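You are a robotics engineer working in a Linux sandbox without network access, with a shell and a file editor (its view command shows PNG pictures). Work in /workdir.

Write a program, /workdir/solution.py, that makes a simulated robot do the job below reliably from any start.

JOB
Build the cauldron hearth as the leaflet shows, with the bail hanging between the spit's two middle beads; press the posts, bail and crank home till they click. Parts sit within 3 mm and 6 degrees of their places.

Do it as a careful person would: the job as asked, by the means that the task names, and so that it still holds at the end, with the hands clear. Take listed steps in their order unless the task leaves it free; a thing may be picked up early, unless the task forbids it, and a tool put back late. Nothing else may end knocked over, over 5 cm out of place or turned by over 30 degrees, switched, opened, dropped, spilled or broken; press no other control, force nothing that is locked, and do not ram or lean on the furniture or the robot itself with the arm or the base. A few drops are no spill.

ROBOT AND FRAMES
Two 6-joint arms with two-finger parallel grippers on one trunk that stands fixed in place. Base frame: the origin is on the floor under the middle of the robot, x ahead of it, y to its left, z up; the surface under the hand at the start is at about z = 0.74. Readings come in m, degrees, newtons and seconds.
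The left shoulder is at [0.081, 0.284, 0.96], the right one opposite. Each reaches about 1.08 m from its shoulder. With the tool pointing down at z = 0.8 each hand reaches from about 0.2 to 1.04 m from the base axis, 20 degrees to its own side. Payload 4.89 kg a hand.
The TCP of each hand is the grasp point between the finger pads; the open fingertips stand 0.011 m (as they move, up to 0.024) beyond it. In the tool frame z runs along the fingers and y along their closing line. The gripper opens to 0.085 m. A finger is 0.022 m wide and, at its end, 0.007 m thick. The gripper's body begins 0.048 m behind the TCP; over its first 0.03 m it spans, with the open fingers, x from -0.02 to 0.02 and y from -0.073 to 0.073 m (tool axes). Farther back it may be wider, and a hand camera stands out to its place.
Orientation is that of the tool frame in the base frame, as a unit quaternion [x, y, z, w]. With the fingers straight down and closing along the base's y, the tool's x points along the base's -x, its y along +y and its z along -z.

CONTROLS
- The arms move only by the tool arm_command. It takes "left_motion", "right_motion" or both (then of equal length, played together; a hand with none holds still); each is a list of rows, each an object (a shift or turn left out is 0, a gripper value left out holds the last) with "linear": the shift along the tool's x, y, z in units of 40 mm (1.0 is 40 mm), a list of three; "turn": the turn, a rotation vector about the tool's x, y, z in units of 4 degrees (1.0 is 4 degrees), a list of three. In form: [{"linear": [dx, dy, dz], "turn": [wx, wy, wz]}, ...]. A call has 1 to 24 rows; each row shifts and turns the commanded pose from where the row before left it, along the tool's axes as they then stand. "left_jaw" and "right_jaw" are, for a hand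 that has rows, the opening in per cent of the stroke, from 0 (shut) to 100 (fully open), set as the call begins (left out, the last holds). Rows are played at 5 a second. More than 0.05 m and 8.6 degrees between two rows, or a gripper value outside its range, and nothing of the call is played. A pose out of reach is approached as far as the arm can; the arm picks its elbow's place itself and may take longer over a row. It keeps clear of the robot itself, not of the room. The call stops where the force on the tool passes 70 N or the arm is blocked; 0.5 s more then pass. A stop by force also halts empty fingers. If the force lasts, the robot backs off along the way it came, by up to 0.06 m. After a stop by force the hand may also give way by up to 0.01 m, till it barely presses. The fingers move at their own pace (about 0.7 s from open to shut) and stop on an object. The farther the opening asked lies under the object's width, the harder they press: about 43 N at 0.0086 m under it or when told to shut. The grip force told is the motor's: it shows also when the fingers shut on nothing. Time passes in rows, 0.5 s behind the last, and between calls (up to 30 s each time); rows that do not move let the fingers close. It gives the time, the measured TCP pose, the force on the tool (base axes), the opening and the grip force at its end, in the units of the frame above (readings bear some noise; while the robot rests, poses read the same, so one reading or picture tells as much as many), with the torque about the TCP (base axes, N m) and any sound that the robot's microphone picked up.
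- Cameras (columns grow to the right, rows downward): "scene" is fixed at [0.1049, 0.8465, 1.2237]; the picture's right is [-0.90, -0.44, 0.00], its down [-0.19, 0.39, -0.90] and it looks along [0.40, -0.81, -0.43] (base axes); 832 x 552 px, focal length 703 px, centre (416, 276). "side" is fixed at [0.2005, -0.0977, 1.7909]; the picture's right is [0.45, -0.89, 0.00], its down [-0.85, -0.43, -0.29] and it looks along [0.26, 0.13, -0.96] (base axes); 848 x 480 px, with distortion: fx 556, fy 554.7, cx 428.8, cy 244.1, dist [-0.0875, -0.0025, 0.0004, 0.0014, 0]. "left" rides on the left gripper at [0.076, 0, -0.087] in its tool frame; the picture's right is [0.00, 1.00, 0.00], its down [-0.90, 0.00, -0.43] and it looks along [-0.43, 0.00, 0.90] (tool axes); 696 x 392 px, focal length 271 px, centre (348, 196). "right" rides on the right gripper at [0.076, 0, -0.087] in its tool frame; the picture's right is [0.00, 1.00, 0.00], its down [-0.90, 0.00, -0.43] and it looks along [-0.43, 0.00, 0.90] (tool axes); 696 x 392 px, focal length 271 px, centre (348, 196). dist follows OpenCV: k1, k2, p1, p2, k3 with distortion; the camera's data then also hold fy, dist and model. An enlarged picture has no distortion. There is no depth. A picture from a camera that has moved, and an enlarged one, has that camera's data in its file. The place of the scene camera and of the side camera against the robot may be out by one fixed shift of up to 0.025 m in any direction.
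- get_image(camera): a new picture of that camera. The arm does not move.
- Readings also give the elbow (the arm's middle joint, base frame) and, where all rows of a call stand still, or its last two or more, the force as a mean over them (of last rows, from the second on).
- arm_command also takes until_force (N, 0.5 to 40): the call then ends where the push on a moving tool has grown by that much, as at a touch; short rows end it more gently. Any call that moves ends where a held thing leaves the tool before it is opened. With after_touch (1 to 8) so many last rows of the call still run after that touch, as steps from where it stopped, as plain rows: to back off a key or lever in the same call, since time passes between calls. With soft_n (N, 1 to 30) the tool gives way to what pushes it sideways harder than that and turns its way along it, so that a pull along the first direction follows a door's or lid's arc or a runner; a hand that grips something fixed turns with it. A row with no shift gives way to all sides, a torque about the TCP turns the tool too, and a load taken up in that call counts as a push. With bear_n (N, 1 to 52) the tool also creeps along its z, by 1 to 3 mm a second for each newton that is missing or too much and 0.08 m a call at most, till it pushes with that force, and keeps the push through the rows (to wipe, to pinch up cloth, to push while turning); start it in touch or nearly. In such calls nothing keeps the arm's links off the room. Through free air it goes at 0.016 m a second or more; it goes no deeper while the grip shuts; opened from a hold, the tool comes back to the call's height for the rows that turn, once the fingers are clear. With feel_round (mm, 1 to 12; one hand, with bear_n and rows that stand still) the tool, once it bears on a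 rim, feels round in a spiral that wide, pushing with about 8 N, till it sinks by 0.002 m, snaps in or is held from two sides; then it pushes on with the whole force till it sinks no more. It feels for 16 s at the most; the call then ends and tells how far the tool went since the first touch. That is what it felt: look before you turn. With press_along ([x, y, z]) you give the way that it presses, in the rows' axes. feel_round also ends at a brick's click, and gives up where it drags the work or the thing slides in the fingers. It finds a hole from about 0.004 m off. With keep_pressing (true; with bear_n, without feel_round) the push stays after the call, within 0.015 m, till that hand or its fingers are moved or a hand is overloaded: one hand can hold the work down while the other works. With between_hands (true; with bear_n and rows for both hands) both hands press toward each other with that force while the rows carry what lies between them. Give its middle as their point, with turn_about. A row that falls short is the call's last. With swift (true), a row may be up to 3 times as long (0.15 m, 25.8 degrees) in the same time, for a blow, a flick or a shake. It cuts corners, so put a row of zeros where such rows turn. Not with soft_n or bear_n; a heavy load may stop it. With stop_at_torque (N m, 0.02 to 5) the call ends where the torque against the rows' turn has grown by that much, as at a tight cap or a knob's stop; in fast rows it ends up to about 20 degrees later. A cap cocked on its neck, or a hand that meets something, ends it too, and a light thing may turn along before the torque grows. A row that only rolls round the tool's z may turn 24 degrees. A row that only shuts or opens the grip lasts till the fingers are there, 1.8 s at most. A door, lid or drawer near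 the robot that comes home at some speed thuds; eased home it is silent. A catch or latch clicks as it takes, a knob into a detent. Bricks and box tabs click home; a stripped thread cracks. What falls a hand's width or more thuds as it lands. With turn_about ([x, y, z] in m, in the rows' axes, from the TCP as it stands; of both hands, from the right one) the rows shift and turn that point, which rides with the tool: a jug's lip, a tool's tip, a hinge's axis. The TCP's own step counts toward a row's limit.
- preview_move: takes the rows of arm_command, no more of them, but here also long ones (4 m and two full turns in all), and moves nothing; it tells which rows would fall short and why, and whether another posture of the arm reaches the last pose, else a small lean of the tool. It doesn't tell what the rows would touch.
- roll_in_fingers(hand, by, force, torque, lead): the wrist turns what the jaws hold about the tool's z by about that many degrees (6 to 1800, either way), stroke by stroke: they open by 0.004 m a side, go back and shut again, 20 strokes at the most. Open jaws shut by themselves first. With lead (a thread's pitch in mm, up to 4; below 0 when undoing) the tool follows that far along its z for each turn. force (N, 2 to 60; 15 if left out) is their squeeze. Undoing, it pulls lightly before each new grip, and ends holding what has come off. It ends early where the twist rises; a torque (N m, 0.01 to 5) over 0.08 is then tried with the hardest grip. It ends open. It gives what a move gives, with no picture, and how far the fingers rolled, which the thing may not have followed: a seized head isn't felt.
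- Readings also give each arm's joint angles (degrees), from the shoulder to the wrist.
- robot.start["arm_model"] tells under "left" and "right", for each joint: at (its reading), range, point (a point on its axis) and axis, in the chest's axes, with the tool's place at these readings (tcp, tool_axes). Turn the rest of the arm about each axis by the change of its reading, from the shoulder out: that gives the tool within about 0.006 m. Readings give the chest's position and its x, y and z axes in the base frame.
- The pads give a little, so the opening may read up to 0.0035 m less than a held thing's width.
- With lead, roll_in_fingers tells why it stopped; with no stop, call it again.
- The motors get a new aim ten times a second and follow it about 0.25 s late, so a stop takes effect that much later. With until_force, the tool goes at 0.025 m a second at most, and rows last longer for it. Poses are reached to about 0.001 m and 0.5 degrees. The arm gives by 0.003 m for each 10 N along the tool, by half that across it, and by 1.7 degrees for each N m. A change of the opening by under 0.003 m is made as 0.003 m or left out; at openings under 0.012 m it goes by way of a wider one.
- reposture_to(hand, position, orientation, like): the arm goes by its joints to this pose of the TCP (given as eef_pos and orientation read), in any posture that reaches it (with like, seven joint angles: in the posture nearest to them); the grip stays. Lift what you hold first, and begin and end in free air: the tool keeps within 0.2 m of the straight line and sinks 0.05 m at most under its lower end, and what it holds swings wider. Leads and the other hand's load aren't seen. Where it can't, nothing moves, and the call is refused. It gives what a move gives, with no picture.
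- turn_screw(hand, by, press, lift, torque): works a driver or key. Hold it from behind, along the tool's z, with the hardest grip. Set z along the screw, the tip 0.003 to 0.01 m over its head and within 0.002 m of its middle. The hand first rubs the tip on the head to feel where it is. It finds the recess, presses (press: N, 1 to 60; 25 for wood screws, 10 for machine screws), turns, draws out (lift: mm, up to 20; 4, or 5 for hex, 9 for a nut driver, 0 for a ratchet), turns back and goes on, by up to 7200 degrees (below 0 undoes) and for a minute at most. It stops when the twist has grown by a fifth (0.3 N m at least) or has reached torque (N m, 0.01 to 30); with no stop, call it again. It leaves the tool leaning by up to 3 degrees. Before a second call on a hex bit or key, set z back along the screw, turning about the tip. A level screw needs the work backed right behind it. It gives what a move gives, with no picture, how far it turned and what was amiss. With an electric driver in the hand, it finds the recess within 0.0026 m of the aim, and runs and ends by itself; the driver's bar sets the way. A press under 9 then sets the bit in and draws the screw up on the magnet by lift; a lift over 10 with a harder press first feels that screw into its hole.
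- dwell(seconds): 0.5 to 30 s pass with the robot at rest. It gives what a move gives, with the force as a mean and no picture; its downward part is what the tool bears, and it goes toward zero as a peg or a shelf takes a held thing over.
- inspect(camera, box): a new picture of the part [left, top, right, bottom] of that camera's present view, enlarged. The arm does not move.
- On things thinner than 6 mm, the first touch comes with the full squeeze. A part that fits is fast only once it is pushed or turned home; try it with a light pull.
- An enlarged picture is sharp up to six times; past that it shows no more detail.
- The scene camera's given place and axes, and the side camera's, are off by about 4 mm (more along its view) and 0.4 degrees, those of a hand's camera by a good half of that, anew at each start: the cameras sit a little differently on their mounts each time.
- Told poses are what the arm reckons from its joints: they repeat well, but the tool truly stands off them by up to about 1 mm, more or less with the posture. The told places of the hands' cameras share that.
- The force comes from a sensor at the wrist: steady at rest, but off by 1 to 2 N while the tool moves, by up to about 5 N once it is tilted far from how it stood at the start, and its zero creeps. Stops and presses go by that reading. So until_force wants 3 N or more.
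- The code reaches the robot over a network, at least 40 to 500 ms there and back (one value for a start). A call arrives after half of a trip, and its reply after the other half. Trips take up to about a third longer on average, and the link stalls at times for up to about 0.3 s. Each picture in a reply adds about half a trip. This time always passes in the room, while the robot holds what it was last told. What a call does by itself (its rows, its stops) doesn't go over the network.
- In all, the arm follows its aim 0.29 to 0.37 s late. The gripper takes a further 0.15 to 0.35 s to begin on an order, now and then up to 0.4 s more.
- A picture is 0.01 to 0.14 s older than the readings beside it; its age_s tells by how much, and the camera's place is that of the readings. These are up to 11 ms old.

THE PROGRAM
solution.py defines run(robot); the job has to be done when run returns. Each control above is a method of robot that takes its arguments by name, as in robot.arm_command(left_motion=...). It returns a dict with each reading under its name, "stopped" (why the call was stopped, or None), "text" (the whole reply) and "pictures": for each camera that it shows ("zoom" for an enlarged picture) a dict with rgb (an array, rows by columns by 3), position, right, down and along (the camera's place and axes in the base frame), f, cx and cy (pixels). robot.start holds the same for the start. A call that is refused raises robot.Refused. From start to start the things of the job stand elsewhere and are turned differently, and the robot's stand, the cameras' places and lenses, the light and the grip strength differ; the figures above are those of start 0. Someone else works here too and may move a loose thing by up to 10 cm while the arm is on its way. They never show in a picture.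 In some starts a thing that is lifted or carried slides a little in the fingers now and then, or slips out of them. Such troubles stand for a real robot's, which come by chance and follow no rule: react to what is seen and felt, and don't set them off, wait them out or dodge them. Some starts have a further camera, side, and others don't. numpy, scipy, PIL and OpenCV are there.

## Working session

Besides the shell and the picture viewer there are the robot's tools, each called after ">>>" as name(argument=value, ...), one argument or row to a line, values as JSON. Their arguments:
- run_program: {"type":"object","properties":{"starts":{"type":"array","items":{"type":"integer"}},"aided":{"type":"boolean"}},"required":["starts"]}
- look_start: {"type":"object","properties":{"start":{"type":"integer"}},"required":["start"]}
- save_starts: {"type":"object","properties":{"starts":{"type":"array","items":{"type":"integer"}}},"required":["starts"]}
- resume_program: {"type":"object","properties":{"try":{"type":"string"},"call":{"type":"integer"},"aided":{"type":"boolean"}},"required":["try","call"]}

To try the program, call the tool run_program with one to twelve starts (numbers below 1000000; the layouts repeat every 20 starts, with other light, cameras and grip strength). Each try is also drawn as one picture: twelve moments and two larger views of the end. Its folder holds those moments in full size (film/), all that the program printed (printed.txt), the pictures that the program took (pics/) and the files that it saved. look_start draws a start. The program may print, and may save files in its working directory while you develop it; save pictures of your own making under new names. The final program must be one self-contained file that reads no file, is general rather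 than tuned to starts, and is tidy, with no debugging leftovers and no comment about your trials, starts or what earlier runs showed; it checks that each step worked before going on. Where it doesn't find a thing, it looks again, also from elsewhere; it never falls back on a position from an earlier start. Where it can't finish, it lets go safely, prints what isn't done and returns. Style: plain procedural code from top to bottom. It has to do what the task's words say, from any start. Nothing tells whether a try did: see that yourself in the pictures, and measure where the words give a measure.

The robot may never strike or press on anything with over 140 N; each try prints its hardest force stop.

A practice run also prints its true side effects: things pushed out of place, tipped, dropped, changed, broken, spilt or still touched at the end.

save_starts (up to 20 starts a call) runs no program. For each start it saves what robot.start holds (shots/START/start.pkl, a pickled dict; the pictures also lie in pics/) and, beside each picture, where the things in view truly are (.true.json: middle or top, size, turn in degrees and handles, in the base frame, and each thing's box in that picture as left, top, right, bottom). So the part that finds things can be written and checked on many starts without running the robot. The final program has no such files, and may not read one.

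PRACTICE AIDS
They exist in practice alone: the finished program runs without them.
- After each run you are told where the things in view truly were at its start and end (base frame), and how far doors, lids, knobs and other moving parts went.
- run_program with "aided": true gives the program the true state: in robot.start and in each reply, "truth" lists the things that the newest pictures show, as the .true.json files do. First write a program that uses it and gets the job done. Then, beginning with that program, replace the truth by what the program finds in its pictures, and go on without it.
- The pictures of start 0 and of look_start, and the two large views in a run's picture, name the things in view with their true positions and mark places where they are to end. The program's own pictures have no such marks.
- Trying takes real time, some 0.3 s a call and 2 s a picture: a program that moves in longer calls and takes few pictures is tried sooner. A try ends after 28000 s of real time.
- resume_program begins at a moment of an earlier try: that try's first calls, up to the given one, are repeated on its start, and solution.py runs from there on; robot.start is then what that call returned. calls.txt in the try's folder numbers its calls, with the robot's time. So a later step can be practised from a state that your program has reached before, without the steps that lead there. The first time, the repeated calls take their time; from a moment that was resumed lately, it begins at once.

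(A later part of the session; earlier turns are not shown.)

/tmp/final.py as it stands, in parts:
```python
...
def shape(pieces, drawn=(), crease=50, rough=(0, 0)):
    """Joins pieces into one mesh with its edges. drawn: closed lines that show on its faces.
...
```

>>> run_program(
  starts=[120,121,122,123,124,125,126,127,128,129,130,131],
)

```text
start 120: the program ran to its end; ended at 1632 s after 805 calls; force stops 0; side effects: none; picture: runs/034_start120/film.png
truly, at the start (base frame, m): hearth base middle [0.484, 0.038, 0.757], turned -88.0 degrees; fire light middle [0.488, 0.402, 0.762], turned 132.0 degrees; hearth stone middle [0.292, 0.185, 0.753], turned -89.0 degrees; hearth stone middle [0.366, 0.327, 0.753], turned 49.0 degrees; hearth stone middle [0.307, 0.343, 0.753], turned -4.0 degrees; hearth stone middle [0.435, 0.346, 0.753], turned 168.0 degrees; hearth stone middle [0.381, 0.215, 0.753], turned -162.0 degrees; small pumpkin middle [0.308, 0.388, 0.758], turned -127.0 degrees; small pumpkin middle [0.281, 0.233, 0.756], turned 43.0 degrees; toy broom middle [0.552, 0.265, 0.792], turned -88.0 degrees; headstone middle [0.55, 0.33, 0.771], turned -88.0 degrees; lugged cauldron middle [0.459, -0.138, 0.769], turned 2.0 degrees; potion plug middle [0.545, -0.297, 0.77], turned 156.0 degrees; beaded spit middle [0.349, 0.022, 0.762], turned -178.0 degrees; big spit gear middle [0.296, -0.225, 0.75], turned -141.0 degrees; little spit gear middle [0.3, -0.31, 0.749], turned -63.0 degrees
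truly, at the end (base frame, m): hearth base middle [0.486, 0.036, 0.757], turned -88.0 degrees; fire light middle [0.486, 0.037, 0.773], turned 100.0 degrees; hearth stone middle [0.496, 0.07, 0.769], turned -159.0 degrees; hearth stone middle [0.457, 0.056, 0.769], turned 78.0 degrees; hearth stone middle [0.498, 0.003, 0.769], turned -168.0 degrees; hearth stone middle [0.458, 0.014, 0.769], turned -139.0 degrees; hearth stone middle [0.522, 0.038, 0.769], turned -165.0 degrees; small pumpkin middle [0.443, -0.041, 0.774], turned -84.0 degrees; small pumpkin middle [0.438, 0.11, 0.774], turned 157.0 degrees; toy broom middle [0.53, 0.113, 0.808], turned -84.0 degrees; headstone middle [0.536, -0.034, 0.777], turned -88.0 degrees; lugged cauldron middle [0.486, 0.038, 0.828], turned 2.0 degrees; potion plug middle [0.486, 0.038, 0.84], turned -147.0 degrees; beaded spit middle [0.487, 0.025, 0.894], turned -178.0 degrees; big spit gear middle [0.489, -0.044, 0.893], turned -178.0 degrees; little spit gear middle [0.489, -0.055, 0.893], turned 2.0 degrees
The hearth is built.

start 121: the program ran to its end; ended at 1653 s after 892 calls; force stops 0; side effects: none; picture: runs/034_start121/film.png
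truly, at the start (base frame, m): hearth base middle [0.482, -0.021, 0.757], turned -88.0 degrees; fire light middle [0.605, 0.288, 0.762], turned -104.0 degrees; hearth stone middle [0.308, 0.312, 0.753], turned 152.0 degrees; hearth stone middle [0.52, 0.249, 0.753], turned 86.0 degrees; hearth stone middle [0.589, 0.238, 0.753], turned -179.0 degrees; hearth stone middle [0.346, 0.173, 0.753], turned 165.0 degrees; hearth stone middle [0.634, 0.221, 0.753], turned -163.0 degrees; small pumpkin middle [0.364, 0.113, 0.758], turned -10.0 degrees; small pumpkin middle [0.464, 0.134, 0.758], turned 57.0 degrees; toy broom middle [0.55, 0.206, 0.792], turned -88.0 degrees; headstone middle [0.548, 0.271, 0.771], turned -88.0 degrees; lugged cauldron middle [0.458, -0.197, 0.769], turned 2.0 degrees; potion plug middle [0.373, -0.262, 0.77], turned 62.0 degrees; beaded spit middle [0.348, -0.038, 0.762], turned -178.0 degrees; big spit gear middle [0.31, -0.182, 0.751], turned 179.0 degrees; little spit gear middle [0.471, -0.373, 0.751], turned -6.0 degrees
truly, at the end (base frame, m): hearth base middle [0.484, -0.02, 0.757], turned -86.0 degrees; fire light middle [0.484, -0.02, 0.773], turned -133.0 degrees; hearth stone middle [0.497, -0.054, 0.769], turned -156.0 degrees; hearth stone middle [0.493, 0.015, 0.769], turned 3.0 degrees; hearth stone middle [0.454, -0.001, 0.769], turned 163.0 degrees; hearth stone middle [0.52, -0.018, 0.769], turned 164.0 degrees; hearth stone middle [0.456, -0.043, 0.769], turned 152.0 degrees; small pumpkin middle [0.443, -0.099, 0.774], turned -16.0 degrees; small pumpkin middle [0.433, 0.053, 0.774], turned 49.0 degrees; toy broom middle [0.525, 0.058, 0.808], turned -108.0 degrees; headstone middle [0.537, -0.089, 0.777],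 turned -86.0 degrees; lugged cauldron middle [0.482, -0.023, 0.809], turned 7.0 degrees; potion plug middle [0.482, -0.023, 0.822], turned 99.0 degrees; beaded spit middle [0.481, -0.035, 0.878], turned -132.0 degrees; big spit gear middle [0.49, -0.101, 0.897], turned -1.0 degrees; little spit gear middle [0.491, -0.112, 0.899], turned 174.0 degrees
Trying again, as the spit does not lie in the forks.
Trying again, as the spit does not lie in the forks.
Trying again, as the spit does not lie in the forks.
Trying again, as the spit does not lie in the forks.
Trying again, as the spit does not lie in the forks.
Stopped, as the spit does not lie in the forks. Not done: crank.

start 122: the program ran to its end; ended at 2038 s after 1063 calls; force stops 0; side effects: none; picture: runs/034_start122/film.png
truly, at the start (base frame, m): hearth base middle [0.608, 0.067, 0.757], turned -93.0 degrees; fire light middle [0.552, 0.231, 0.762], turned -93.0 degrees; hearth stone middle [0.616, 0.218, 0.753], turned 76.0 degrees; hearth stone middle [0.443, 0.463, 0.747], turned 88.0 degrees; hearth stone middle [0.426, 0.314, 0.751], turned -66.0 degrees; hearth stone middle [0.749, 0.356, 0.753], turned 160.0 degrees; hearth stone middle [0.796, 0.334, 0.753], turned -116.0 degrees; small pumpkin middle [0.571, 0.338, 0.758], turned 23.0 degrees; small pumpkin middle [0.382, 0.266, 0.752], turned 125.0 degrees; toy broom middle [0.695, 0.288, 0.792], turned -93.0 degrees; headstone middle [0.698, 0.353, 0.771], turned -93.0 degrees; lugged cauldron middle [0.569, -0.106, 0.769], turned -3.0 degrees; potion plug middle [0.706, -0.26, 0.77], turned 132.0 degrees; beaded spit middle [0.473, 0.063, 0.762], turned 177.0 degrees; big spit gear middle [0.402, -0.034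, 0.749], turned 66.0 degrees; little spit gear middle [0.509, 0.072, 0.751], turned 47.0 degrees
truly, at the end (base frame, m): hearth base middle [0.61, 0.073, 0.757], turned -93.0 degrees; fire light middle [0.61, 0.073, 0.773], turned -63.0 degrees; hearth stone middle [0.646, 0.071, 0.769], turned 22.0 degrees; hearth stone middle [0.62, 0.038, 0.769], turned -82.0 degrees; hearth stone middle [0.583, 0.096, 0.769], turned 178.0 degrees; hearth stone middle [0.623, 0.106, 0.769], turned 43.0 degrees; hearth stone middle [0.58, 0.054, 0.769], turned -126.0 degrees; small pumpkin middle [0.569, 0.151, 0.774], turned -10.0 degrees; small pumpkin middle [0.56, 0.0, 0.774], turned 162.0 degrees; toy broom middle [0.661, 0.146, 0.808], turned -113.0 degrees; headstone middle [0.654, -0.001, 0.777], turned -93.0 degrees; lugged cauldron middle [0.611, 0.074, 0.828], turned -3.0 degrees; potion plug middle [0.611, 0.073, 0.84], turned 147.0 degrees; beaded spit middle [0.61, 0.062, 0.894], turned 177.0 degrees; big spit gear middle [0.606, -0.007, 0.893], turned 177.0 degrees; little spit gear middle [0.605, -0.018, 0.893], turned -3.0 degrees
Trying again, as the left hand was stopped: stopped in row 22 (left hand): the held thing left the tool; the commanded pose is now the measured one.
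Trying again, as the stone is not to be made out in the fingers.
Trying again, as the left hand does not get to its place.
Trying again, as the stone is not to be made out in the fingers.
Trying again, as the right hand was stopped: stopped in row 14 (right hand): the held thing left the tool; the commanded pose is now the measured one.
The hearth is built.

start 123: the program ran to its end; ended at 1673 s after 944 calls; force stops 0; side effects: none; picture: runs/034_start123/film.png
truly, at the start (base frame, m): hearth base middle [0.603, -0.16, 0.757], turned -90.0 degrees; fire light middle [0.534, 0.107, 0.762], turned -158.0 degrees; hearth stone middle [0.492, 0.169, 0.753], turned 143.0 degrees; hearth stone middle [0.624, -0.022, 0.753], turned 162.0 degrees; hearth stone middle [0.385, 0.179, 0.747], turned -172.0 degrees; hearth stone middle [0.731, 0.203, 0.752], turned -100.0 degrees; hearth stone middle [0.425, 0.055, 0.753], turned -29.0 degrees; small pumpkin middle [0.599, 0.164, 0.758], turned -170.0 degrees; small pumpkin middle [0.671, 0.205, 0.757], turned -119.0 degrees; toy broom middle [0.68, 0.065, 0.792], turned -90.0 degrees; headstone middle [0.68, 0.13, 0.771], turned -90.0 degrees; lugged cauldron middle [0.562, -0.322, 0.769], turned 90.0 degrees; potion plug middle [0.424, -0.249, 0.77], turned 179.0 degrees; beaded spit middle [0.468, -0.171, 0.762], turned 180.0 degrees; big spit gear middle [0.548, -0.522, 0.75], turned 94.0 degrees; little spit gear middle [0.435, -0.501, 0.751], turned 173.0 degrees
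truly, at the end (base frame, m): hearth base middle [0.605, -0.154, 0.757], turned -90.0 degrees; fire light middle [0.606, -0.155, 0.773], turned -129.0 degrees; hearth stone middle [0.577, -0.133, 0.769], turned -176.0 degrees; hearth stone middle [0.642, -0.155, 0.769], turned 151.0 degrees; hearth stone middle [0.576, -0.176, 0.769], turned 74.0 degrees; hearth stone middle [0.616, -0.189, 0.769], turned 147.0 degrees; hearth stone middle [0.617, -0.121, 0.769], turned -127.0 degrees; small pumpkin middle [0.56, -0.079, 0.774], turned 169.0 degrees; small pumpkin middle [0.559, -0.231, 0.774], turned -163.0 degrees; toy broom middle [0.652, -0.079, 0.808], turned -107.0 degrees; headstone middle [0.653, -0.227, 0.777], turned -90.0 degrees; lugged cauldron middle [0.605, -0.153, 0.828], turned 180.0 degrees; potion plug middle [0.605, -0.153, 0.84], turned -89.0 degrees; beaded spit middle [0.605, -0.166, 0.894], turned 179.0 degrees; big spit gear middle [0.605, -0.235, 0.893], turned 179.0 degrees; little spit gear middle [0.604, -0.245, 0.893], turned 0.0 degrees
Trying again, as the little gear does not go onto the spit.
The hearth is built.

start 124: the program ran to its end; ended at 1934 s after 940 calls; force stops 0; side effects: none; picture: runs/034_start124/film.png
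truly, at the start (base frame, m): hearth base middle [0.53, -0.107, 0.757], turned -90.0 degrees; fire light middle [0.577, 0.239, 0.762], turned -49.0 degrees; hearth stone middle [0.551, 0.153, 0.753], turned -166.0 degrees; hearth stone middle [0.418, 0.188, 0.753], turned -93.0 degrees; hearth stone middle [0.67, 0.258, 0.752], turned -66.0 degrees; hearth stone middle [0.35, 0.065, 0.753], turned -50.0 degrees; hearth stone middle [0.372, 0.143, 0.753], turned -153.0 degrees; small pumpkin middle [0.35, 0.239, 0.758], turned 124.0 degrees; small pumpkin middle [0.328, 0.148, 0.755], turned -179.0 degrees; toy broom middle [0.605, 0.118, 0.792], turned -90.0 degrees; headstone middle [0.605, 0.183, 0.771], turned -90.0 degrees; lugged cauldron middle [0.5, -0.282, 0.769], turned 0.0 degrees; potion plug middle [0.415, -0.254, 0.77], turned 95.0 degrees; beaded spit middle [0.395, -0.119, 0.762], turned 180.0 degrees; big spit gear middle [0.349, -0.413, 0.751], turned 24.0 degrees; little spit gear middle [0.661, -0.409, 0.751], turned 0.0 degrees
truly, at the end (base frame, m): hearth base middle [0.525, -0.11, 0.757], turned -92.0 degrees; fire light middle [0.525, -0.109, 0.773], turned -21.0 degrees; hearth stone middle [0.561, -0.111, 0.769], turned 177.0 degrees; hearth stone middle [0.495, -0.13, 0.769], turned 145.0 degrees; hearth stone middle [0.535, -0.145, 0.769], turned 137.0 degrees; hearth stone middle [0.537, -0.076, 0.769], turned -146.0 degrees; hearth stone middle [0.497, -0.088, 0.769], turned -147.0 degrees; small pumpkin middle [0.476, -0.184, 0.774], turned 92.0 degrees; small pumpkin middle [0.482, -0.032, 0.774], turned 148.0 degrees; toy broom middle [0.574, -0.036, 0.808], turned -92.0 degrees; headstone middle [0.57, -0.184, 0.777],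 turned -92.0 degrees; lugged cauldron middle [0.525, -0.11, 0.828], turned -2.0 degrees; potion plug middle [0.525, -0.11, 0.84], turned 90.0 degrees; beaded spit middle [0.525, -0.121, 0.893], turned 178.0 degrees; big spit gear middle [0.522, -0.19, 0.893], turned 178.0 degrees; little spit gear middle [0.522, -0.201, 0.893], turned 178.0 degrees
Trying again, as the spit does not lie in the forks.
Trying again, as the crank is not on the spit.
The hearth is built.

start 125: the program ran to its end; ended at 1769 s after 926 calls; force stops 0; side effects: none; picture: runs/034_start125/film.png
truly, at the start (base frame, m): hearth base middle [0.533, -0.092, 0.757], turned -91.0 degrees; fire light middle [0.364, 0.143, 0.762], turned -66.0 degrees; hearth stone middle [0.365, 0.237, 0.753], turned 146.0 degrees; hearth stone middle [0.359, 0.062, 0.753], turned 43.0 degrees; hearth stone middle [0.435, 0.264, 0.753], turned 147.0 degrees; hearth stone middle [0.556, 0.079, 0.753], turned -67.0 degrees; hearth stone middle [0.459, 0.312, 0.747], turned -55.0 degrees; small pumpkin middle [0.697, 0.172, 0.758], turned 119.0 degrees; small pumpkin middle [0.498, 0.057, 0.758], turned 97.0 degrees; toy broom middle [0.613, 0.131, 0.792], turned -91.0 degrees; headstone middle [0.614, 0.196, 0.771], turned -91.0 degrees; lugged cauldron middle [0.499, -0.266, 0.769], turned -1.0 degrees; potion plug middle [0.557, -0.393, 0.77], turned 27.0 degrees; beaded spit middle [0.398, -0.101, 0.762], turned 179.0 degrees; big spit gear middle [0.477, -0.41, 0.751], turned -124.0 degrees; little spit gear middle [0.343, -0.163, 0.751], turned -134.0 degrees
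truly, at the end (base frame, m): hearth base middle [0.535, -0.091, 0.757], turned -91.0 degrees; fire light middle [0.535, -0.091, 0.773], turned 12.0 degrees; hearth stone middle [0.506, -0.069, 0.769], turned -170.0 degrees; hearth stone middle [0.547, -0.057, 0.769], turned -31.0 degrees; hearth stone middle [0.505, -0.111, 0.769], turned -161.0 degrees; hearth stone middle [0.571, -0.092, 0.769], turned -79.0 degrees; hearth stone middle [0.545, -0.126, 0.769], turned 167.0 degrees; small pumpkin middle [0.487, -0.166, 0.774], turned 58.0 degrees; small pumpkin middle [0.49, -0.014, 0.774], turned 101.0 degrees; toy broom middle [0.583, -0.016, 0.808], turned -93.0 degrees; headstone middle [0.581, -0.164, 0.777], turned -91.0 degrees; lugged cauldron middle [0.535, -0.09, 0.828], turned -1.0 degrees; potion plug middle [0.535, -0.09, 0.84], turned 29.0 degrees; beaded spit middle [0.535, -0.102, 0.894], turned 178.0 degrees; big spit gear middle [0.533, -0.172, 0.893], turned -1.0 degrees; little spit gear middle [0.532, -0.182, 0.893], turned 179.0 degrees
Trying again, as the left hand was stopped: stopped in row 9 (left hand): the held thing left the tool; the commanded pose is now the measured one.
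Trying again, as the stone is not to be made out in the fingers.
Trying again, as the left hand was stopped: stopped in row 17 (left hand): the held thing left the tool; the commanded pose is now the measured one.
The hearth is built.

start 126: the program ran to its end; ended at 1594 s after 871 calls; force stops 0; side effects: none; picture: runs/034_start126/film.png
truly, at the start (base frame, m): hearth base middle [0.58, 0.093, 0.757], turned -90.0 degrees; fire light middle [0.531, 0.299, 0.762], turned -14.0 degrees; hearth stone middle [0.565, 0.416, 0.753], turned -117.0 degrees; hearth stone middle [0.404, 0.29, 0.753], turned -167.0 degrees; hearth stone middle [0.423, 0.34, 0.753], turned -141.0 degrees; hearth stone middle [0.477, 0.242, 0.753], turned -164.0 degrees; hearth stone middle [0.755, 0.384, 0.753], turned -162.0 degrees; small pumpkin middle [0.704, 0.336, 0.758], turned 29.0 degrees; small pumpkin middle [0.457, 0.458, 0.757], turned 8.0 degrees; toy broom middle [0.655, 0.318, 0.792], turned -90.0 degrees; headstone middle [0.655, 0.383, 0.771], turned -90.0 degrees; lugged cauldron middle [0.524, -0.075, 0.769], turned 73.0 degrees; potion plug middle [0.432, -0.235, 0.77], turned -41.0 degrees; beaded spit middle [0.445, 0.081, 0.762], turned 180.0 degrees; big spit gear middle [0.383, 0.083, 0.749], turned 78.0 degrees; little spit gear middle [0.699, -0.237, 0.751], turned -127.0 degrees
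truly, at the end (base frame, m): hearth base middle [0.579, 0.093, 0.757], turned -89.0 degrees; fire light middle [0.58, 0.094, 0.773], turned 17.0 degrees; hearth stone middle [0.55, 0.071, 0.769], turned -71.0 degrees; hearth stone middle [0.589, 0.128, 0.769], turned -101.0 degrees; hearth stone middle [0.55, 0.114, 0.769], turned 133.0 degrees; hearth stone middle [0.615, 0.095, 0.769], turned -131.0 degrees; hearth stone middle [0.591, 0.06, 0.769], turned 66.0 degrees; small pumpkin middle [0.531, 0.168, 0.774], turned 25.0 degrees; small pumpkin middle [0.535, 0.017, 0.774], turned -46.0 degrees; toy broom middle [0.623, 0.171, 0.808], turned -110.0 degrees; headstone middle [0.628, 0.023, 0.777], turned -89.0 degrees; lugged cauldron middle [0.578, 0.094, 0.828], turned -178.0 degrees; potion plug middle [0.579, 0.094, 0.84], turned 93.0 degrees; beaded spit middle [0.579, 0.082, 0.894], turned -179.0 degrees; big spit gear middle [0.581, 0.013, 0.893], turned -178.0 degrees; little spit gear middle [0.581, 0.002, 0.893], turned 2.0 degrees
Trying again, as the stone is not where it was.
The hearth is built.

start 127: the program ran to its end; ended at 1752 s after 816 calls; force stops 0; side effects: none; picture: runs/034_start127/film.png
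truly, at the start (base frame, m): hearth base middle [0.431, -0.063, 0.757], turned -89.0 degrees; fire light middle [0.242, 0.301, 0.76], turned 91.0 degrees; hearth stone middle [0.467, 0.21, 0.753], turned -153.0 degrees; hearth stone middle [0.337, 0.237, 0.753], turned 86.0 degrees; hearth stone middle [0.269, 0.118, 0.753], turned -170.0 degrees; hearth stone middle [0.461, 0.111, 0.753], turned 159.0 degrees; hearth stone middle [0.282, 0.047, 0.753], turned -146.0 degrees; small pumpkin middle [0.547, 0.274, 0.758], turned 39.0 degrees; small pumpkin middle [0.388, 0.266, 0.758], turned -91.0 degrees; toy broom middle [0.501, 0.164, 0.792], turned -89.0 degrees; headstone middle [0.499, 0.229, 0.771], turned -89.0 degrees; lugged cauldron middle [0.384, -0.227, 0.769], turned 143.0 degrees; potion plug middle [0.248, -0.148, 0.77], turned -74.0 degrees; beaded spit middle [0.297, -0.078, 0.762], turned -179.0 degrees; big spit gear middle [0.294, -0.382, 0.751], turned -144.0 degrees; little spit gear middle [0.362, -0.418, 0.751], turned -95.0 degrees
truly, at the end (base frame, m): hearth base middle [0.433, -0.055, 0.757], turned -86.0 degrees; fire light middle [0.433, -0.055, 0.773], turned 34.0 degrees; hearth stone middle [0.406, -0.078, 0.769], turned -110.0 degrees; hearth stone middle [0.447, -0.089, 0.769], turned -35.0 degrees; hearth stone middle [0.403, -0.036, 0.769], turned -103.0 degrees; hearth stone middle [0.469, -0.053, 0.769], turned 146.0 degrees; hearth stone middle [0.442, -0.02, 0.769], turned 134.0 degrees; small pumpkin middle [0.392, -0.134, 0.774], turned 3.0 degrees; small pumpkin middle [0.383, 0.018, 0.774], turned -115.0 degrees; toy broom middle [0.475, 0.023, 0.808], turned -90.0 degrees; headstone middle [0.486, -0.124,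 0.777], turned -86.0 degrees; lugged cauldron middle [0.434, -0.055, 0.828], turned -176.0 degrees; potion plug middle [0.433, -0.055, 0.84], turned -85.0 degrees; beaded spit middle [0.434, -0.066, 0.894], turned -177.0 degrees; big spit gear middle [0.439, -0.135, 0.893], turned 4.0 degrees; little spit gear middle [0.44, -0.146, 0.893], turned 4.0 degrees
The hearth is built.

start 128: the program ran to its end; ended at 1533 s after 768 calls; force stops 0; side effects: none; picture: runs/034_start128/film.png
truly, at the start (base frame, m): hearth base middle [0.531, -0.03, 0.757], turned -87.0 degrees; fire light middle [0.634, 0.308, 0.762], turned 18.0 degrees; hearth stone middle [0.385, 0.206, 0.753], turned 108.0 degrees; hearth stone middle [0.328, 0.132, 0.752], turned -80.0 degrees; hearth stone middle [0.432, 0.221, 0.753], turned 152.0 degrees; hearth stone middle [0.51, 0.208, 0.753], turned -32.0 degrees; hearth stone middle [0.455, 0.093, 0.753], turned -172.0 degrees; small pumpkin middle [0.385, 0.359, 0.752], turned 77.0 degrees; small pumpkin middle [0.667, 0.233, 0.758], turned 123.0 degrees; toy broom middle [0.594, 0.199, 0.792], turned -87.0 degrees; headstone middle [0.59, 0.264, 0.771], turned -87.0 degrees; lugged cauldron middle [0.493, -0.196, 0.769], turned -16.0 degrees; potion plug middle [0.45, -0.38, 0.77], turned -171.0 degrees; beaded spit middle [0.397, -0.049, 0.762], turned -177.0 degrees; big spit gear middle [0.356, -0.291, 0.751], turned 172.0 degrees; little spit gear middle [0.409, -0.18, 0.751], turned -115.0 degrees
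truly, at the end (base frame, m): hearth base middle [0.534, -0.031, 0.757], turned -87.0 degrees; fire light middle [0.533, -0.031, 0.773], turned 19.0 degrees; hearth stone middle [0.547, -0.064, 0.769], turned 112.0 degrees; hearth stone middle [0.504, -0.011, 0.769], turned 26.0 degrees; hearth stone middle [0.506, -0.053, 0.769], turned 20.0 degrees; hearth stone middle [0.543, 0.004, 0.769], turned -141.0 degrees; hearth stone middle [0.57, -0.029, 0.769], turned -127.0 degrees; small pumpkin middle [0.492, -0.108, 0.774], turned 28.0 degrees; small pumpkin middle [0.484, 0.043, 0.774], turned 19.0 degrees; toy broom middle [0.576, 0.048, 0.808], turned -92.0 degrees; headstone middle [0.585, -0.1, 0.777], turned -87.0 degrees; lugged cauldron middle [0.534, -0.03, 0.828], turned 4.0 degrees; potion plug middle [0.534, -0.03, 0.84], turned -146.0 degrees; beaded spit middle [0.534, -0.042, 0.894], turned -177.0 degrees; big spit gear middle [0.538, -0.111, 0.893], turned 3.0 degrees; little spit gear middle [0.539, -0.122, 0.893], turned 3.0 degrees
The hearth is built.

start 129: the program ran to its end; ended at 1431 s after 809 calls; force stops 0; side effects: none; picture: runs/034_start129/film.png
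truly, at the start (base frame, m): hearth base middle [0.48, 0.043, 0.757], turned -90.0 degrees; fire light middle [0.577, 0.412, 0.76], turned 44.0 degrees; hearth stone middle [0.292, 0.162, 0.753], turned 50.0 degrees; hearth stone middle [0.497, 0.349, 0.753], turned -143.0 degrees; hearth stone middle [0.319, 0.24, 0.753], turned 137.0 degrees; hearth stone middle [0.512, 0.4, 0.753], turned -106.0 degrees; hearth stone middle [0.456, 0.407, 0.752], turned -94.0 degrees; small pumpkin middle [0.38, 0.417, 0.752], turned 104.0 degrees; small pumpkin middle [0.455, 0.176, 0.758], turned 144.0 degrees; toy broom middle [0.555, 0.268, 0.792], turned -90.0 degrees; headstone middle [0.555, 0.333, 0.771], turned -90.0 degrees; lugged cauldron middle [0.369, -0.131, 0.769], turned -162.0 degrees; potion plug middle [0.402, -0.287, 0.77], turned -74.0 degrees; beaded spit middle [0.345, 0.031, 0.762], turned 180.0 degrees; big spit gear middle [0.28, -0.164, 0.749], turned -21.0 degrees; little spit gear middle [0.51, -0.289, 0.751], turned -21.0 degrees
truly, at the end (base frame, m): hearth base middle [0.481, 0.047, 0.757], turned -89.0 degrees; fire light middle [0.481, 0.047, 0.773], turned 48.0 degrees; hearth stone middle [0.517, 0.047, 0.769], turned 74.0 degrees; hearth stone middle [0.451, 0.067, 0.769], turned 170.0 degrees; hearth stone middle [0.491, 0.081, 0.769], turned -154.0 degrees; hearth stone middle [0.452, 0.025, 0.769], turned 117.0 degrees; hearth stone middle [0.493, 0.012, 0.769], turned 155.0 degrees; small pumpkin middle [0.436, -0.03, 0.774], turned 14.0 degrees; small pumpkin middle [0.433, 0.121, 0.774], turned 146.0 degrees; toy broom middle [0.525, 0.123, 0.808], turned -107.0 degrees; headstone middle [0.53, -0.024, 0.777], turned -89.0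 degrees; lugged cauldron middle [0.481, 0.047, 0.828], turned -179.0 degrees; potion plug middle [0.48, 0.047, 0.84], turned -30.0 degrees; beaded spit middle [0.481, 0.036, 0.894], turned -179.0 degrees; big spit gear middle [0.482, -0.034, 0.893], turned 1.0 degrees; little spit gear middle [0.482, -0.044, 0.893], turned 1.0 degrees
The hearth is built.

start 130: the program ran to its end; ended at 1539 s after 818 calls; force stops 0; side effects: none; picture: runs/034_start130/film.png
truly, at the start (base frame, m): hearth base middle [0.557, -0.034, 0.757], turned -85.0 degrees; fire light middle [0.402, 0.097, 0.762], turned -23.0 degrees; hearth stone middle [0.46, 0.241, 0.753], turned -79.0 degrees; hearth stone middle [0.556, 0.135, 0.753], turned -126.0 degrees; hearth stone middle [0.377, 0.27, 0.753], turned 168.0 degrees; hearth stone middle [0.659, 0.305, 0.753], turned -162.0 degrees; hearth stone middle [0.4, 0.204, 0.753], turned 118.0 degrees; small pumpkin middle [0.69, 0.224, 0.758], turned -99.0 degrees; small pumpkin middle [0.537, 0.332, 0.756], turned 62.0 degrees; toy broom middle [0.613, 0.197, 0.792], turned -85.0 degrees; headstone middle [0.607, 0.261, 0.771], turned -85.0 degrees; lugged cauldron middle [0.533, -0.196, 0.769], turned -156.0 degrees; potion plug middle [0.709, -0.303, 0.77], turned -173.0 degrees; beaded spit middle [0.424, -0.057, 0.762], turned -175.0 degrees; big spit gear middle [0.515, -0.278, 0.751], turned 22.0 degrees; little spit gear middle [0.596, -0.271, 0.751], turned -32.0 degrees
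truly, at the end (base frame, m): hearth base middle [0.558, -0.033, 0.757], turned -85.0 degrees; fire light middle [0.558, -0.033, 0.773], turned 35.0 degrees; hearth stone middle [0.527, -0.015, 0.769], turned -36.0 degrees; hearth stone middle [0.594, -0.03, 0.769], turned -140.0 degrees; hearth stone middle [0.531, -0.057, 0.769], turned -128.0 degrees; hearth stone middle [0.572, -0.066, 0.769], turned 85.0 degrees; hearth stone middle [0.566, 0.002, 0.769], turned 14.0 degrees; small pumpkin middle [0.505, 0.039, 0.774], turned -24.0 degrees; small pumpkin middle [0.519, -0.113, 0.774], turned 9.0 degrees; toy broom middle [0.597, 0.046, 0.808], turned -96.0 degrees; headstone middle [0.612, -0.101, 0.777], turned -85.0 degrees; lugged cauldron middle [0.558, -0.033, 0.828], turned 5.0 degrees; potion plug middle [0.558, -0.034, 0.84], turned 36.0 degrees; beaded spit middle [0.559, -0.045, 0.894], turned -175.0 degrees; big spit gear middle [0.566, -0.114, 0.893], turned 5.0 degrees; little spit gear middle [0.567, -0.124, 0.893], turned 5.0 degrees
The hearth is built.

start 131: the program ran to its end; ended at 1437 s after 586 calls; force stops 0; side effects: none; picture: runs/034_start131/film.png
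truly, at the start (base frame, m): hearth base middle [0.617, -0.018, 0.757], turned -87.0 degrees; fire light middle [0.403, 0.265, 0.76], turned 84.0 degrees; hearth stone middle [0.592, 0.326, 0.753], turned -78.0 degrees; hearth stone middle [0.634, 0.301, 0.753], turned -178.0 degrees; hearth stone middle [0.536, 0.209, 0.753], turned 138.0 degrees; hearth stone middle [0.443, 0.339, 0.752], turned 52.0 degrees; hearth stone middle [0.703, 0.35, 0.752], turned -26.0 degrees; small pumpkin middle [0.726, 0.255, 0.758], turned -176.0 degrees; small pumpkin middle [0.537, 0.299, 0.758], turned 43.0 degrees; toy broom middle [0.681, 0.211, 0.792], turned -87.0 degrees; headstone middle [0.677, 0.276, 0.771], turned -87.0 degrees; lugged cauldron middle [0.596, -0.194, 0.769], turned 3.0 degrees; potion plug middle [0.664, -0.287, 0.77], turned 86.0 degrees; beaded spit middle [0.483, -0.036, 0.762], turned -177.0 degrees; big spit gear middle [0.54, -0.371, 0.751], turned -119.0 degrees; little spit gear middle [0.571, -0.311, 0.751], turned 153.0 degrees
truly, at the end (base frame, m): hearth base middle [0.617, -0.018, 0.757], turned -87.0 degrees; fire light middle [0.617, -0.018, 0.773], turned 117.0 degrees; hearth stone middle [0.587, 0.002, 0.769], turned -49.0 degrees; hearth stone middle [0.627, 0.016, 0.769], turned 73.0 degrees; hearth stone middle [0.653, -0.016, 0.769], turned 129.0 degrees; hearth stone middle [0.589, -0.04, 0.769], turned 41.0 degrees; hearth stone middle [0.483, 0.223, 0.753], turned 163.0 degrees; small pumpkin middle [0.726, 0.255, 0.758], turned -176.0 degrees; small pumpkin middle [0.537, 0.299, 0.758], turned 43.0 degrees; toy broom middle [0.681, 0.211, 0.792], turned -87.0 degrees; headstone middle [0.678, 0.276, 0.771], turned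 -87.0 degrees; lugged cauldron middle [0.596, -0.194, 0.769], turned 3.0 degrees; potion plug middle [0.664, -0.287, 0.77], turned 86.0 degrees; beaded spit middle [0.483, -0.036, 0.762], turned -177.0 degrees; big spit gear middle [0.54, -0.371, 0.751], turned -119.0 degrees; little spit gear middle [0.571, -0.311, 0.751], turned 153.0 degrees
Trying again, as the stone is not where it was.
Trying again, as the stone is not where it was.
Trying again, as the stone is not where it was.
Trying again, as the stone is not where it was.
Trying again, as the stone is not where it was.
Stopped, as the stone is not where it was. Not done: stone, headstone, broom, pumpkin, pumpkin, post, post, plug, bail, spit with the cauldron, big gear, little gear, crank.
```

```bash
cd /workdir/runs; grep -n "STEP crank" -A48 034_start121/log.txt | cut -c1-190; echo; grep "CHECKPOINT s5" -A40 034_start131/log.txt | grep -i "stone\|TROUBLE" | cut -c1-150 | head -24
```

```text
243:[1177s c632] STEP crank
244-[1188s c636] refit crank 0.88 0.63 moved [-0.628  0.101  0.041] tilt 89.6 1 
245-[1192s c638] grip crank right cost 2.94 tilt 0 [ 0.529 -0.2    0.771] in part [ 0.174 -0.985 -0.   ] 0.030600000000000002
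246-[1199s c642] closed 0.0304 39.0 [-0.82 -0.77  0.35] [0.145 0.157 0.127]
247-[1217s c648] measure_ crank [0.82 0.75] [0.61 0.61] part [-0.7 -0.1 -0.4  0.3 -0.7  0.8] host [ 0.  -0.1 -0.3 -0.   0.  -0. ] 0 12
248-[1223s c651] measure_ crank [0.89 0.72] [0.54 0.61] part [ 0.1 -0.1 -0.4 -0.5  0.3 -0.2] host [ 0.1 -0.2 -0.5 -0.1  0.  -0.1] 1 13
249-[1234s c656] measure_ crank [0.9  0.71] [0.4  0.65] part [-0.1 -0.1 -0.   0.3 -0.1  0.1] host [-0.  -0.  -0.7 -0.   0.   0.1] 1 13
250-[1234s c656] threaded 5.8
251-[1253s c661]   push 7.9 [0.8 0.  0.1] [0. 0. 0.] 0.0 False
252-[1254s c662]   push 6.1 [0.3 0.  0.2] [-0.1  0.   0. ] 0.5 False
253-[1255s c663]   push 5.4 [-0.1 -0.  -0.2] [ 0.  -0.7  0.1] 2.8 False
254-[1257s c664]   push 5.2 [ 0.1  0.  -0.1] [ 0.  -0.9  0.1] 6.6 False
255-[1258s c665]   push 4.8 [0.  0.  0.3] [ 0. -1.  0.] 11.5 False
256-[1260s c666]   push 2.3 [ 1.6  0.1 -2.3] [-1.1 -1.5 -1.2] 10.2 False
257-[1261s c667]   push 2.2 [ 1.2  0.  -2.3] [-1.  -1.8 -1.2] 14.3 False
258-[1262s c668]   push 1.8 [ 0.8  0.  -2. ] [-1.  -1.9 -1.2] 20.0 False
259-[1264s c669]    SOUND heard: snap ['stopped', 'text', 'time_s', 'heard', 'pictures']
260-[1264s c669]   push 0.6 [ 0.9  0.  -1.8] [-1.  -1.8 -1.3] 22.2 True
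261-[1291s c685] sits_ spit [0.17 0.2 ] [0.72 0.64] part [-0.2  2.3 -6.2  5.9  1.1  3.9] host [1.7 1.4 0.3 0.1 0.  1.4] 2 3
262-[1294s c687] sits_ spit [0.19 0.18 0.12] [0.62 0.71 0.68] part [-0.9 -0.5 -1.8 -0.3 -1.4  0.5] host [ 0.2 -0.   0.2  0.1  0.   0. ] 1 3
263-[1294s c687] SITS spit None
264-[1294s c687] TROUBLE the spit does not lie in the forks ['attempt', 'slide_on', 'look_down']
265-[1349s c722] still pumpkin [0.95 0.69 0.89 0.97] 0.58
266-[1349s c722] still pumpkin [0.65 0.87 0.96 0.95] 0.55
267-[1349s c722] still broom [0.83 0.86 0.82 0.82] 0.48
268-[1349s c722] still headstone [0.53 0.79 0.62 0.59] 0.34
269-[1349s c722] still stone [0.63 0.46] 0.53
270-[1349s c722] still stone [0.71] 0.53
271-[1349s c722] still stone [0.59 0.86 0.66 0.35] 0.65
272-[1349s c722] still stone [0.46] 0.7
273-[1349s c722] still stone [0.69 0.58 0.54] 0.72
274-[1360s c725] sits_ spit [0.2  0.15] [0.72 0.69] part [-0.2 -0.5 -1.7  0.4  2.3  2. ] host [-0.5 -0.1  0.3  0.1  0.1  0.1] 0 3
275-[1363s c727] sits_ spit [0.23 0.18 0.12] [0.68 0.76 0.67] part [-1.4 -0.4 -1.4 -0.7 -1.8  0.6] host [ 0.  -0.   0.2  0.   0.   0. ] 1 3
276-[1363s c727] SITS spit None
277-[1363s c727] TROUBLE the spit does not lie in the forks ['attempt', 'slide_on', 'look_down']
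278-[1418s c762] still pumpkin [0.95 0.61 0.91 0.85] 0.57
279-[1418s c762] still pumpkin [0.68 0.91 0.87 0.98] 0.56
280-[1418s c762] still broom [0.76 0.82 0.88 0.92] 0.56
281-[1418s c762] still headstone [0.57 0.63 0.69 0.58] 0.35
282-[1418s c762] still stone [0.64 0.5 ] 0.51
283-[1418s c762] still stone [0.75] 0.52
284-[1418s c762] still stone [0.69 0.89 0.34 0.65] 0.62
285-[1418s c762] still stone [0.52] 0.69
286-[1418s c762] still stone [0.64 0.58 0.64] 0.7
287-[1433s c767] sits_ spit [0.25 0.13] [0.71 0.68] part [-0.8 -1.8 -1.4  0.3  2.   1.7] host [-0.7 -0.3  0.3  0.   0.   0.1] 1 3
288-[1436s c769] sits_ spit [0.19 0.15 0.12] [0.7  0.7  0.68] part [ 0.2  0.  -2.8  0.2 -0.6  1.6] host [0.1 0.1 0.1 0.  0.  0. ] 1 3
289-[1436s c769] SITS spit None
290-[1436s c769] TROUBLE the spit does not lie in the forks ['attempt', 'slide_on', 'look_down']
291-[1487s c801] still pumpkin [0.95 0.65 0.89 0.99] 0.61

[459s c219] STEP stone
[478s c224] refit stone 0.72 0.48 moved [-0.554 -1.301  3.541] tilt 171.9 1 
[487s c228] refit stone 0.71 0.33 moved [0.161 0.461 0.051] tilt 18.1 16 
[507s c233] grip stone left cost 5.43 tilt 31 [0.705 0.345 0.773] in part [-0.743  0.    -0.669] 0.0216
[520s c240] put down stone [0.589 0.205 0.762] tilt 90 tool 42
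[556s c253] refit stone 0.81 0.82 moved [-7.537 10.235 -2.5  ] tilt 180.0 16 
[573s c258] refit stone 0.7 0.32 moved [ 0.733 -0.482 -0.005] tilt 180.0 2 
[577s c259] grip stone left cost 6.45 tilt 48 [0.576 0.232 0.772] in part [-0.743  0.     0.669] 0.0216
[586s c264] put down stone [0.462 0.278 0.762] tilt 90 tool 42
[627s c277] refit stone 0.2 0.07 moved [-11.858   1.935  -0.004] tilt 92.9 2 
[627s c277] TROUBLE the stone is not where it was ['attempt', 'fit_in', 'take']
[680s c309] refit headstone 0.74 0.62 moved [0.038 0.161 0.011] tilt 0.3 1 
[680s c309] refit stone 0.37 0.74 moved [-0.345 14.741 -0.046] tilt 90.2 16 
[680s c309] still stone [0.82 0.45 0.76 0.85] 0.66
[680s c309] still stone [0.62 0.49 0.71 0.53] 0.69
[680s c309] still stone [0.71 0.6  0.72 0.58] 0.73
[680s c309] still stone [0.64 0.62 0.76 0.84] 0.64
[723s c316] refit stone 0.59 0.37 moved [ 1.823  0.495 -2.448] tilt 180.0 16 
[735s c320] refit stone 0.64 0.25 moved [ 0.748 -0.005  0.   ] tilt 179.9 16 
[743s c321] grip stone left cost 6.54 tilt 48 [0.458 0.31  0.772] in part [-0.743  0.     0.669] 0.0216
[752s c326] put down stone [0.488 0.12  0.762] tilt 90 tool 42
```

```bash
cd /workdir/runs; ls 034_start121/*.jpg | tail -24 | head -10 | tr '\n' ' '; python3 - <<'EOF'
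import cv2,glob,numpy as np
fs=sorted(glob.glob('/workdir/runs/034_start121/*_measure_crank.jpg'))[-1:]
fs+=[f for f in sorted(glob.glob('/workdir/runs/034_start121/*_sits_spit.jpg')) if f>fs[0]][:1]
ims=[cv2.imread(f) for f in fs]; w=min(i.shape[1] for i in ims)
cv2.imwrite('/tmp/a.png',np.vstack([i[:,:w] for i in ims])); print(fs)
EOF
for r in 034_start12[0-9] 034_start130; do echo $r; grep -A60 "STEP crank" $r/log.txt | grep "push" | awk '{printf "%s ", $0}' | sed 's/\[[0-9]*s c[0-9]*\]//g; s/  */ /g; s/push/|/g; s/False//g' | cut -c1-520; echo; done | head -40
```

```text
034_start121/074_sits_biggear.jpg 034_start121/075_refit_littlegear.jpg 034_start121/076_measure_littlegear.jpg 034_start121/077_measure_littlegear.jpg 034_start121/078_measure_littlegear.jpg 034_start121/079_measure_littlegear.jpg 034_start121/080_sits_spit.jpg 034_start121/081_sits_littlegear.jpg 034_start121/082_refit_crank.jpg 034_start121/083_measure_crank.jpg ['/workdir/runs/034_start121/085_measure_crank.jpg', '/workdir/runs/034_start121/086_sits_spit.jpg']
034_start120
 | 8.0 [0. 0. 0.] [0. 0. 0.] 0.0  | 6.3 [-0.4 -0. -0.2] [0. 0. 0.] -0.1  | 4.8 [-0. -0. -0.1] [ 0. -0.5 0. ] 1.8  | 4.8 [-0. -0. 0.2] [ 0. -1.3 0. ] 5.2  | 4.5 [-0.4 -0. 0.1] [ 0. -1.8 -0.2] 10.2  | 3.4 [-0.4 -0. -0. ] [-0.3 -1.8 0.2] 13.5 True 

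034_start121
 | 7.9 [0.8 0. 0.1] [0. 0. 0.] 0.0  | 6.1 [0.3 0. 0.2] [-0.1 0. 0. ] 0.5  | 5.4 [-0.1 -0. -0.2] [ 0. -0.7 0.1] 2.8  | 5.2 [ 0.1 0. -0.1] [ 0. -0.9 0.1] 6.6  | 4.8 [0. 0. 0.3] [ 0. -1. 0.] 11.5  | 2.3 [ 1.6 0.1 -2.3] [-1.1 -1.5 -1.2] 10.2  | 2.2 [ 1.2 0. -2.3] [-1. -1.8 -1.2] 14.3  | 1.8 [ 0.8 0. -2. ] [-1. -1.9 -1.2] 20.0  | 0.6 [ 0.9 0. -1.8] [-1. -1.8 -1.3] 22.2 True 

034_start122
 | 8.6 [-0. 0. -0.] [0. 0. 0.] 0.0  | 6.3 [ 0.3 -0. 0.1] [0. 0. 0.] 0.0  | 5.3 [ 0.1 -0. -0. ] [-0.1 -0.4 -0.1] 1.7  | 4.9 [-0.7 0. 0.1] [ 0.1 -0.6 0. ] 7.0  | 4.0 [-0.4 0. 0.3] [-0.3 -1.6 -0.2] 7.9 True 

034_start123
 | 8.3 [ 0. -0. 0.1] [0. 0. 0.] 0.0  | 6.0 [ 0.1 -0. 0. ] [0. 0. 0.] 0.1  | 5.5 [-0.1 0. 0.1] [-0.1 -0.3 0. ] 2.6  | 5.0 [ 0.2 -0. 0.1] [-0.1 -0.8 0.2] 7.7  | 5.1 [ 0.1 -0. 0. ] [-0.5 -1.6 -0.2] 11.8  | 3.6 [-0.1 0. 0.2] [-0.5 -1.6 -0.3] 14.1 True 

034_start124
 | 9.0 [-0. 0. -0.] [0. 0. 0.] 0.0  | 7.0 [ 0.2 -0. -0.1] [0. 0. 0.] -0.0  | 4.7 [ 0.3 -0. -0.1] [0. 0. 0.] 0.1  | 4.2 [-0.5 0. -0.1] [ 0. -0.4 0. ] 2.6  | 3.8 [ 0. -0. 0.] [ 0.3 -0.6 -0.1] 6.2  | 2.7 [-0.6 0. -0.2] [ 0.3 -0.7 -0.3] 9.6  | 2.6 [-0.4 0. -0.2] [ 0.1 -1. -0.2] 14.0  | 1.4 [-0.5 0. -0.5] [ 0.1 -1.3 -0.1] 16.8  | 0.0 [-0.7 0. -0.6] [ 0. -1.2 -0.1] 17.2  | 7.6 [-0. -0. -0.] [0. 0. 0.] 0.0  

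034_start125
 | 8.7 [ 0. 0. -0.1] [0. 0. 0.] 0.0  | 6.5 [-0.1 0. -0.1] [ 0. -0.1 0. ] 0.2  | 5.7 [-0.5 0. -0.2] [-0.1 -0.4 0. ] 3.7  | 5.3 [-0.2 0. -0.1] [-0.2 -0.6 0. ] 7.5  | 4.8 [ 0.1 -0. -0.1] [-0.1 -1.1 0. ] 11.0  | 4.0 [ 0.2 -0. -0.1] [ 0.1 -1.5 0.1] 13.0 True 

034_start126
 | 8.1 [0.1 0. 0. ] [0. 0. 0.] 0.0  | 5.9 [0.4 0. 0.2] [0. 0. 0.] -0.2  | 5.0 [-0.1 -0. -0.2] [ 0.1 -0.2 0.2] 2.8  | 4.9 [-0.3 -0. 0. ] [-0.4 -1.1 -0.3] 5.4  | 3.8 [ 0.1 0. -0.2] [-0.1 -1.4 -0.5] 7.9 True 

034_start127
 | 7.9 [-0.1 -0. 0. ] [0. 0. 0.] 0.0  | 5.6 [-0.4 -0. -0.3] [-0.1 0.1 0. ] 0.2  | 4.8 [-0.5 -0. -0.1] [-0.1 -0.3 0. ] 3.1  | 4.2 [-0.3 -0. 0.1] [ 0.1 -0.6 0. ] 6.4  | 3.1 [ 0. 0. -0.1] [ 0.3 -1. -0.1] 9.1  | 2.7 [-0.2 -0. 0.1] [ 0.2 -1.2 -0.1] 11.8  | -1.8 [ 2. 0.1 -1.5] [-1. -0.4 -0.8] 7.6  | 11.5 [-0. 0. -0.2] [0. 0. 0.] 0.0  | 9.6 [-0.5 -0. -0.4] [0. 0. 0.] 0.2  | 8.3 [ 0.2 0. -0.5] [ 0. -0.2 0. ] 2.4  | 8.2 [-0.1 -0. -0.1] [ 0.1 -0.6 -0.3] 6.6  | 7.8 [-0. -0. -0.1] [ 0.2 -1.1 -0.4] 11.6  | 7.7 [-0.4 -0. -0.1] [

034_start128
 | 7.4 [ 0.1 0. -0.1] [0. 0. 0.] 0.0  | 5.4 [0.7 0. 0. ] [ 0.1 -0.1 0. ] 0.4  | 5.3 [-0.1 -0. -0.1] [-0.2 -0.9 0.1] 3.0  | 5.5 [-0.2 -0. 0. ] [ 0.1 -2.2 0.1] 6.7  | 5.1 [-0.1 -0. 0. ] [ 0.1 -2.1 -0.1] 11.6  | 2.8 [0.1 0. 0.1] [-0.2 -1.7 0.3] 12.5 True 

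034_start129
 | 9.0 [0. 0. 0.] [0. 0. 0.] 0.0  | 6.6 [-0.4 -0. 0.2] [0. 0. 0.] -0.5  | 5.8 [ 0.2 0. -0. ] [ 0.2 -0.5 -0.1] 2.6  | 5.4 [-0.5 -0. -0.1] [ 0.2 -0.9 -0.1] 4.6  | 4.6 [-0.1 -0. 0.2] [-0.3 -1. -0.2] 8.9  | 3.9 [-0. -0. 0.2] [-0.6 -1.2 -0.1] 12.6 True 

034_start130
 | 7.9 [-0. 0. -0.1] [0. 0. 0.] 0.0  | 6.2 [0.4 0. 0.1] [0. 0. 0.] 0.1  | 5.1 [ 0.1 0. -0.3] [ 0. -0.7 0.2] 3.7  | 5.3 [-0.4 -0. -0.1] [ 0. -1.6 -0.1] 6.6  | 4.1 [-0.2 -0. 0.1] [ 0. -1.6 -0.2] 9.7 True 
```

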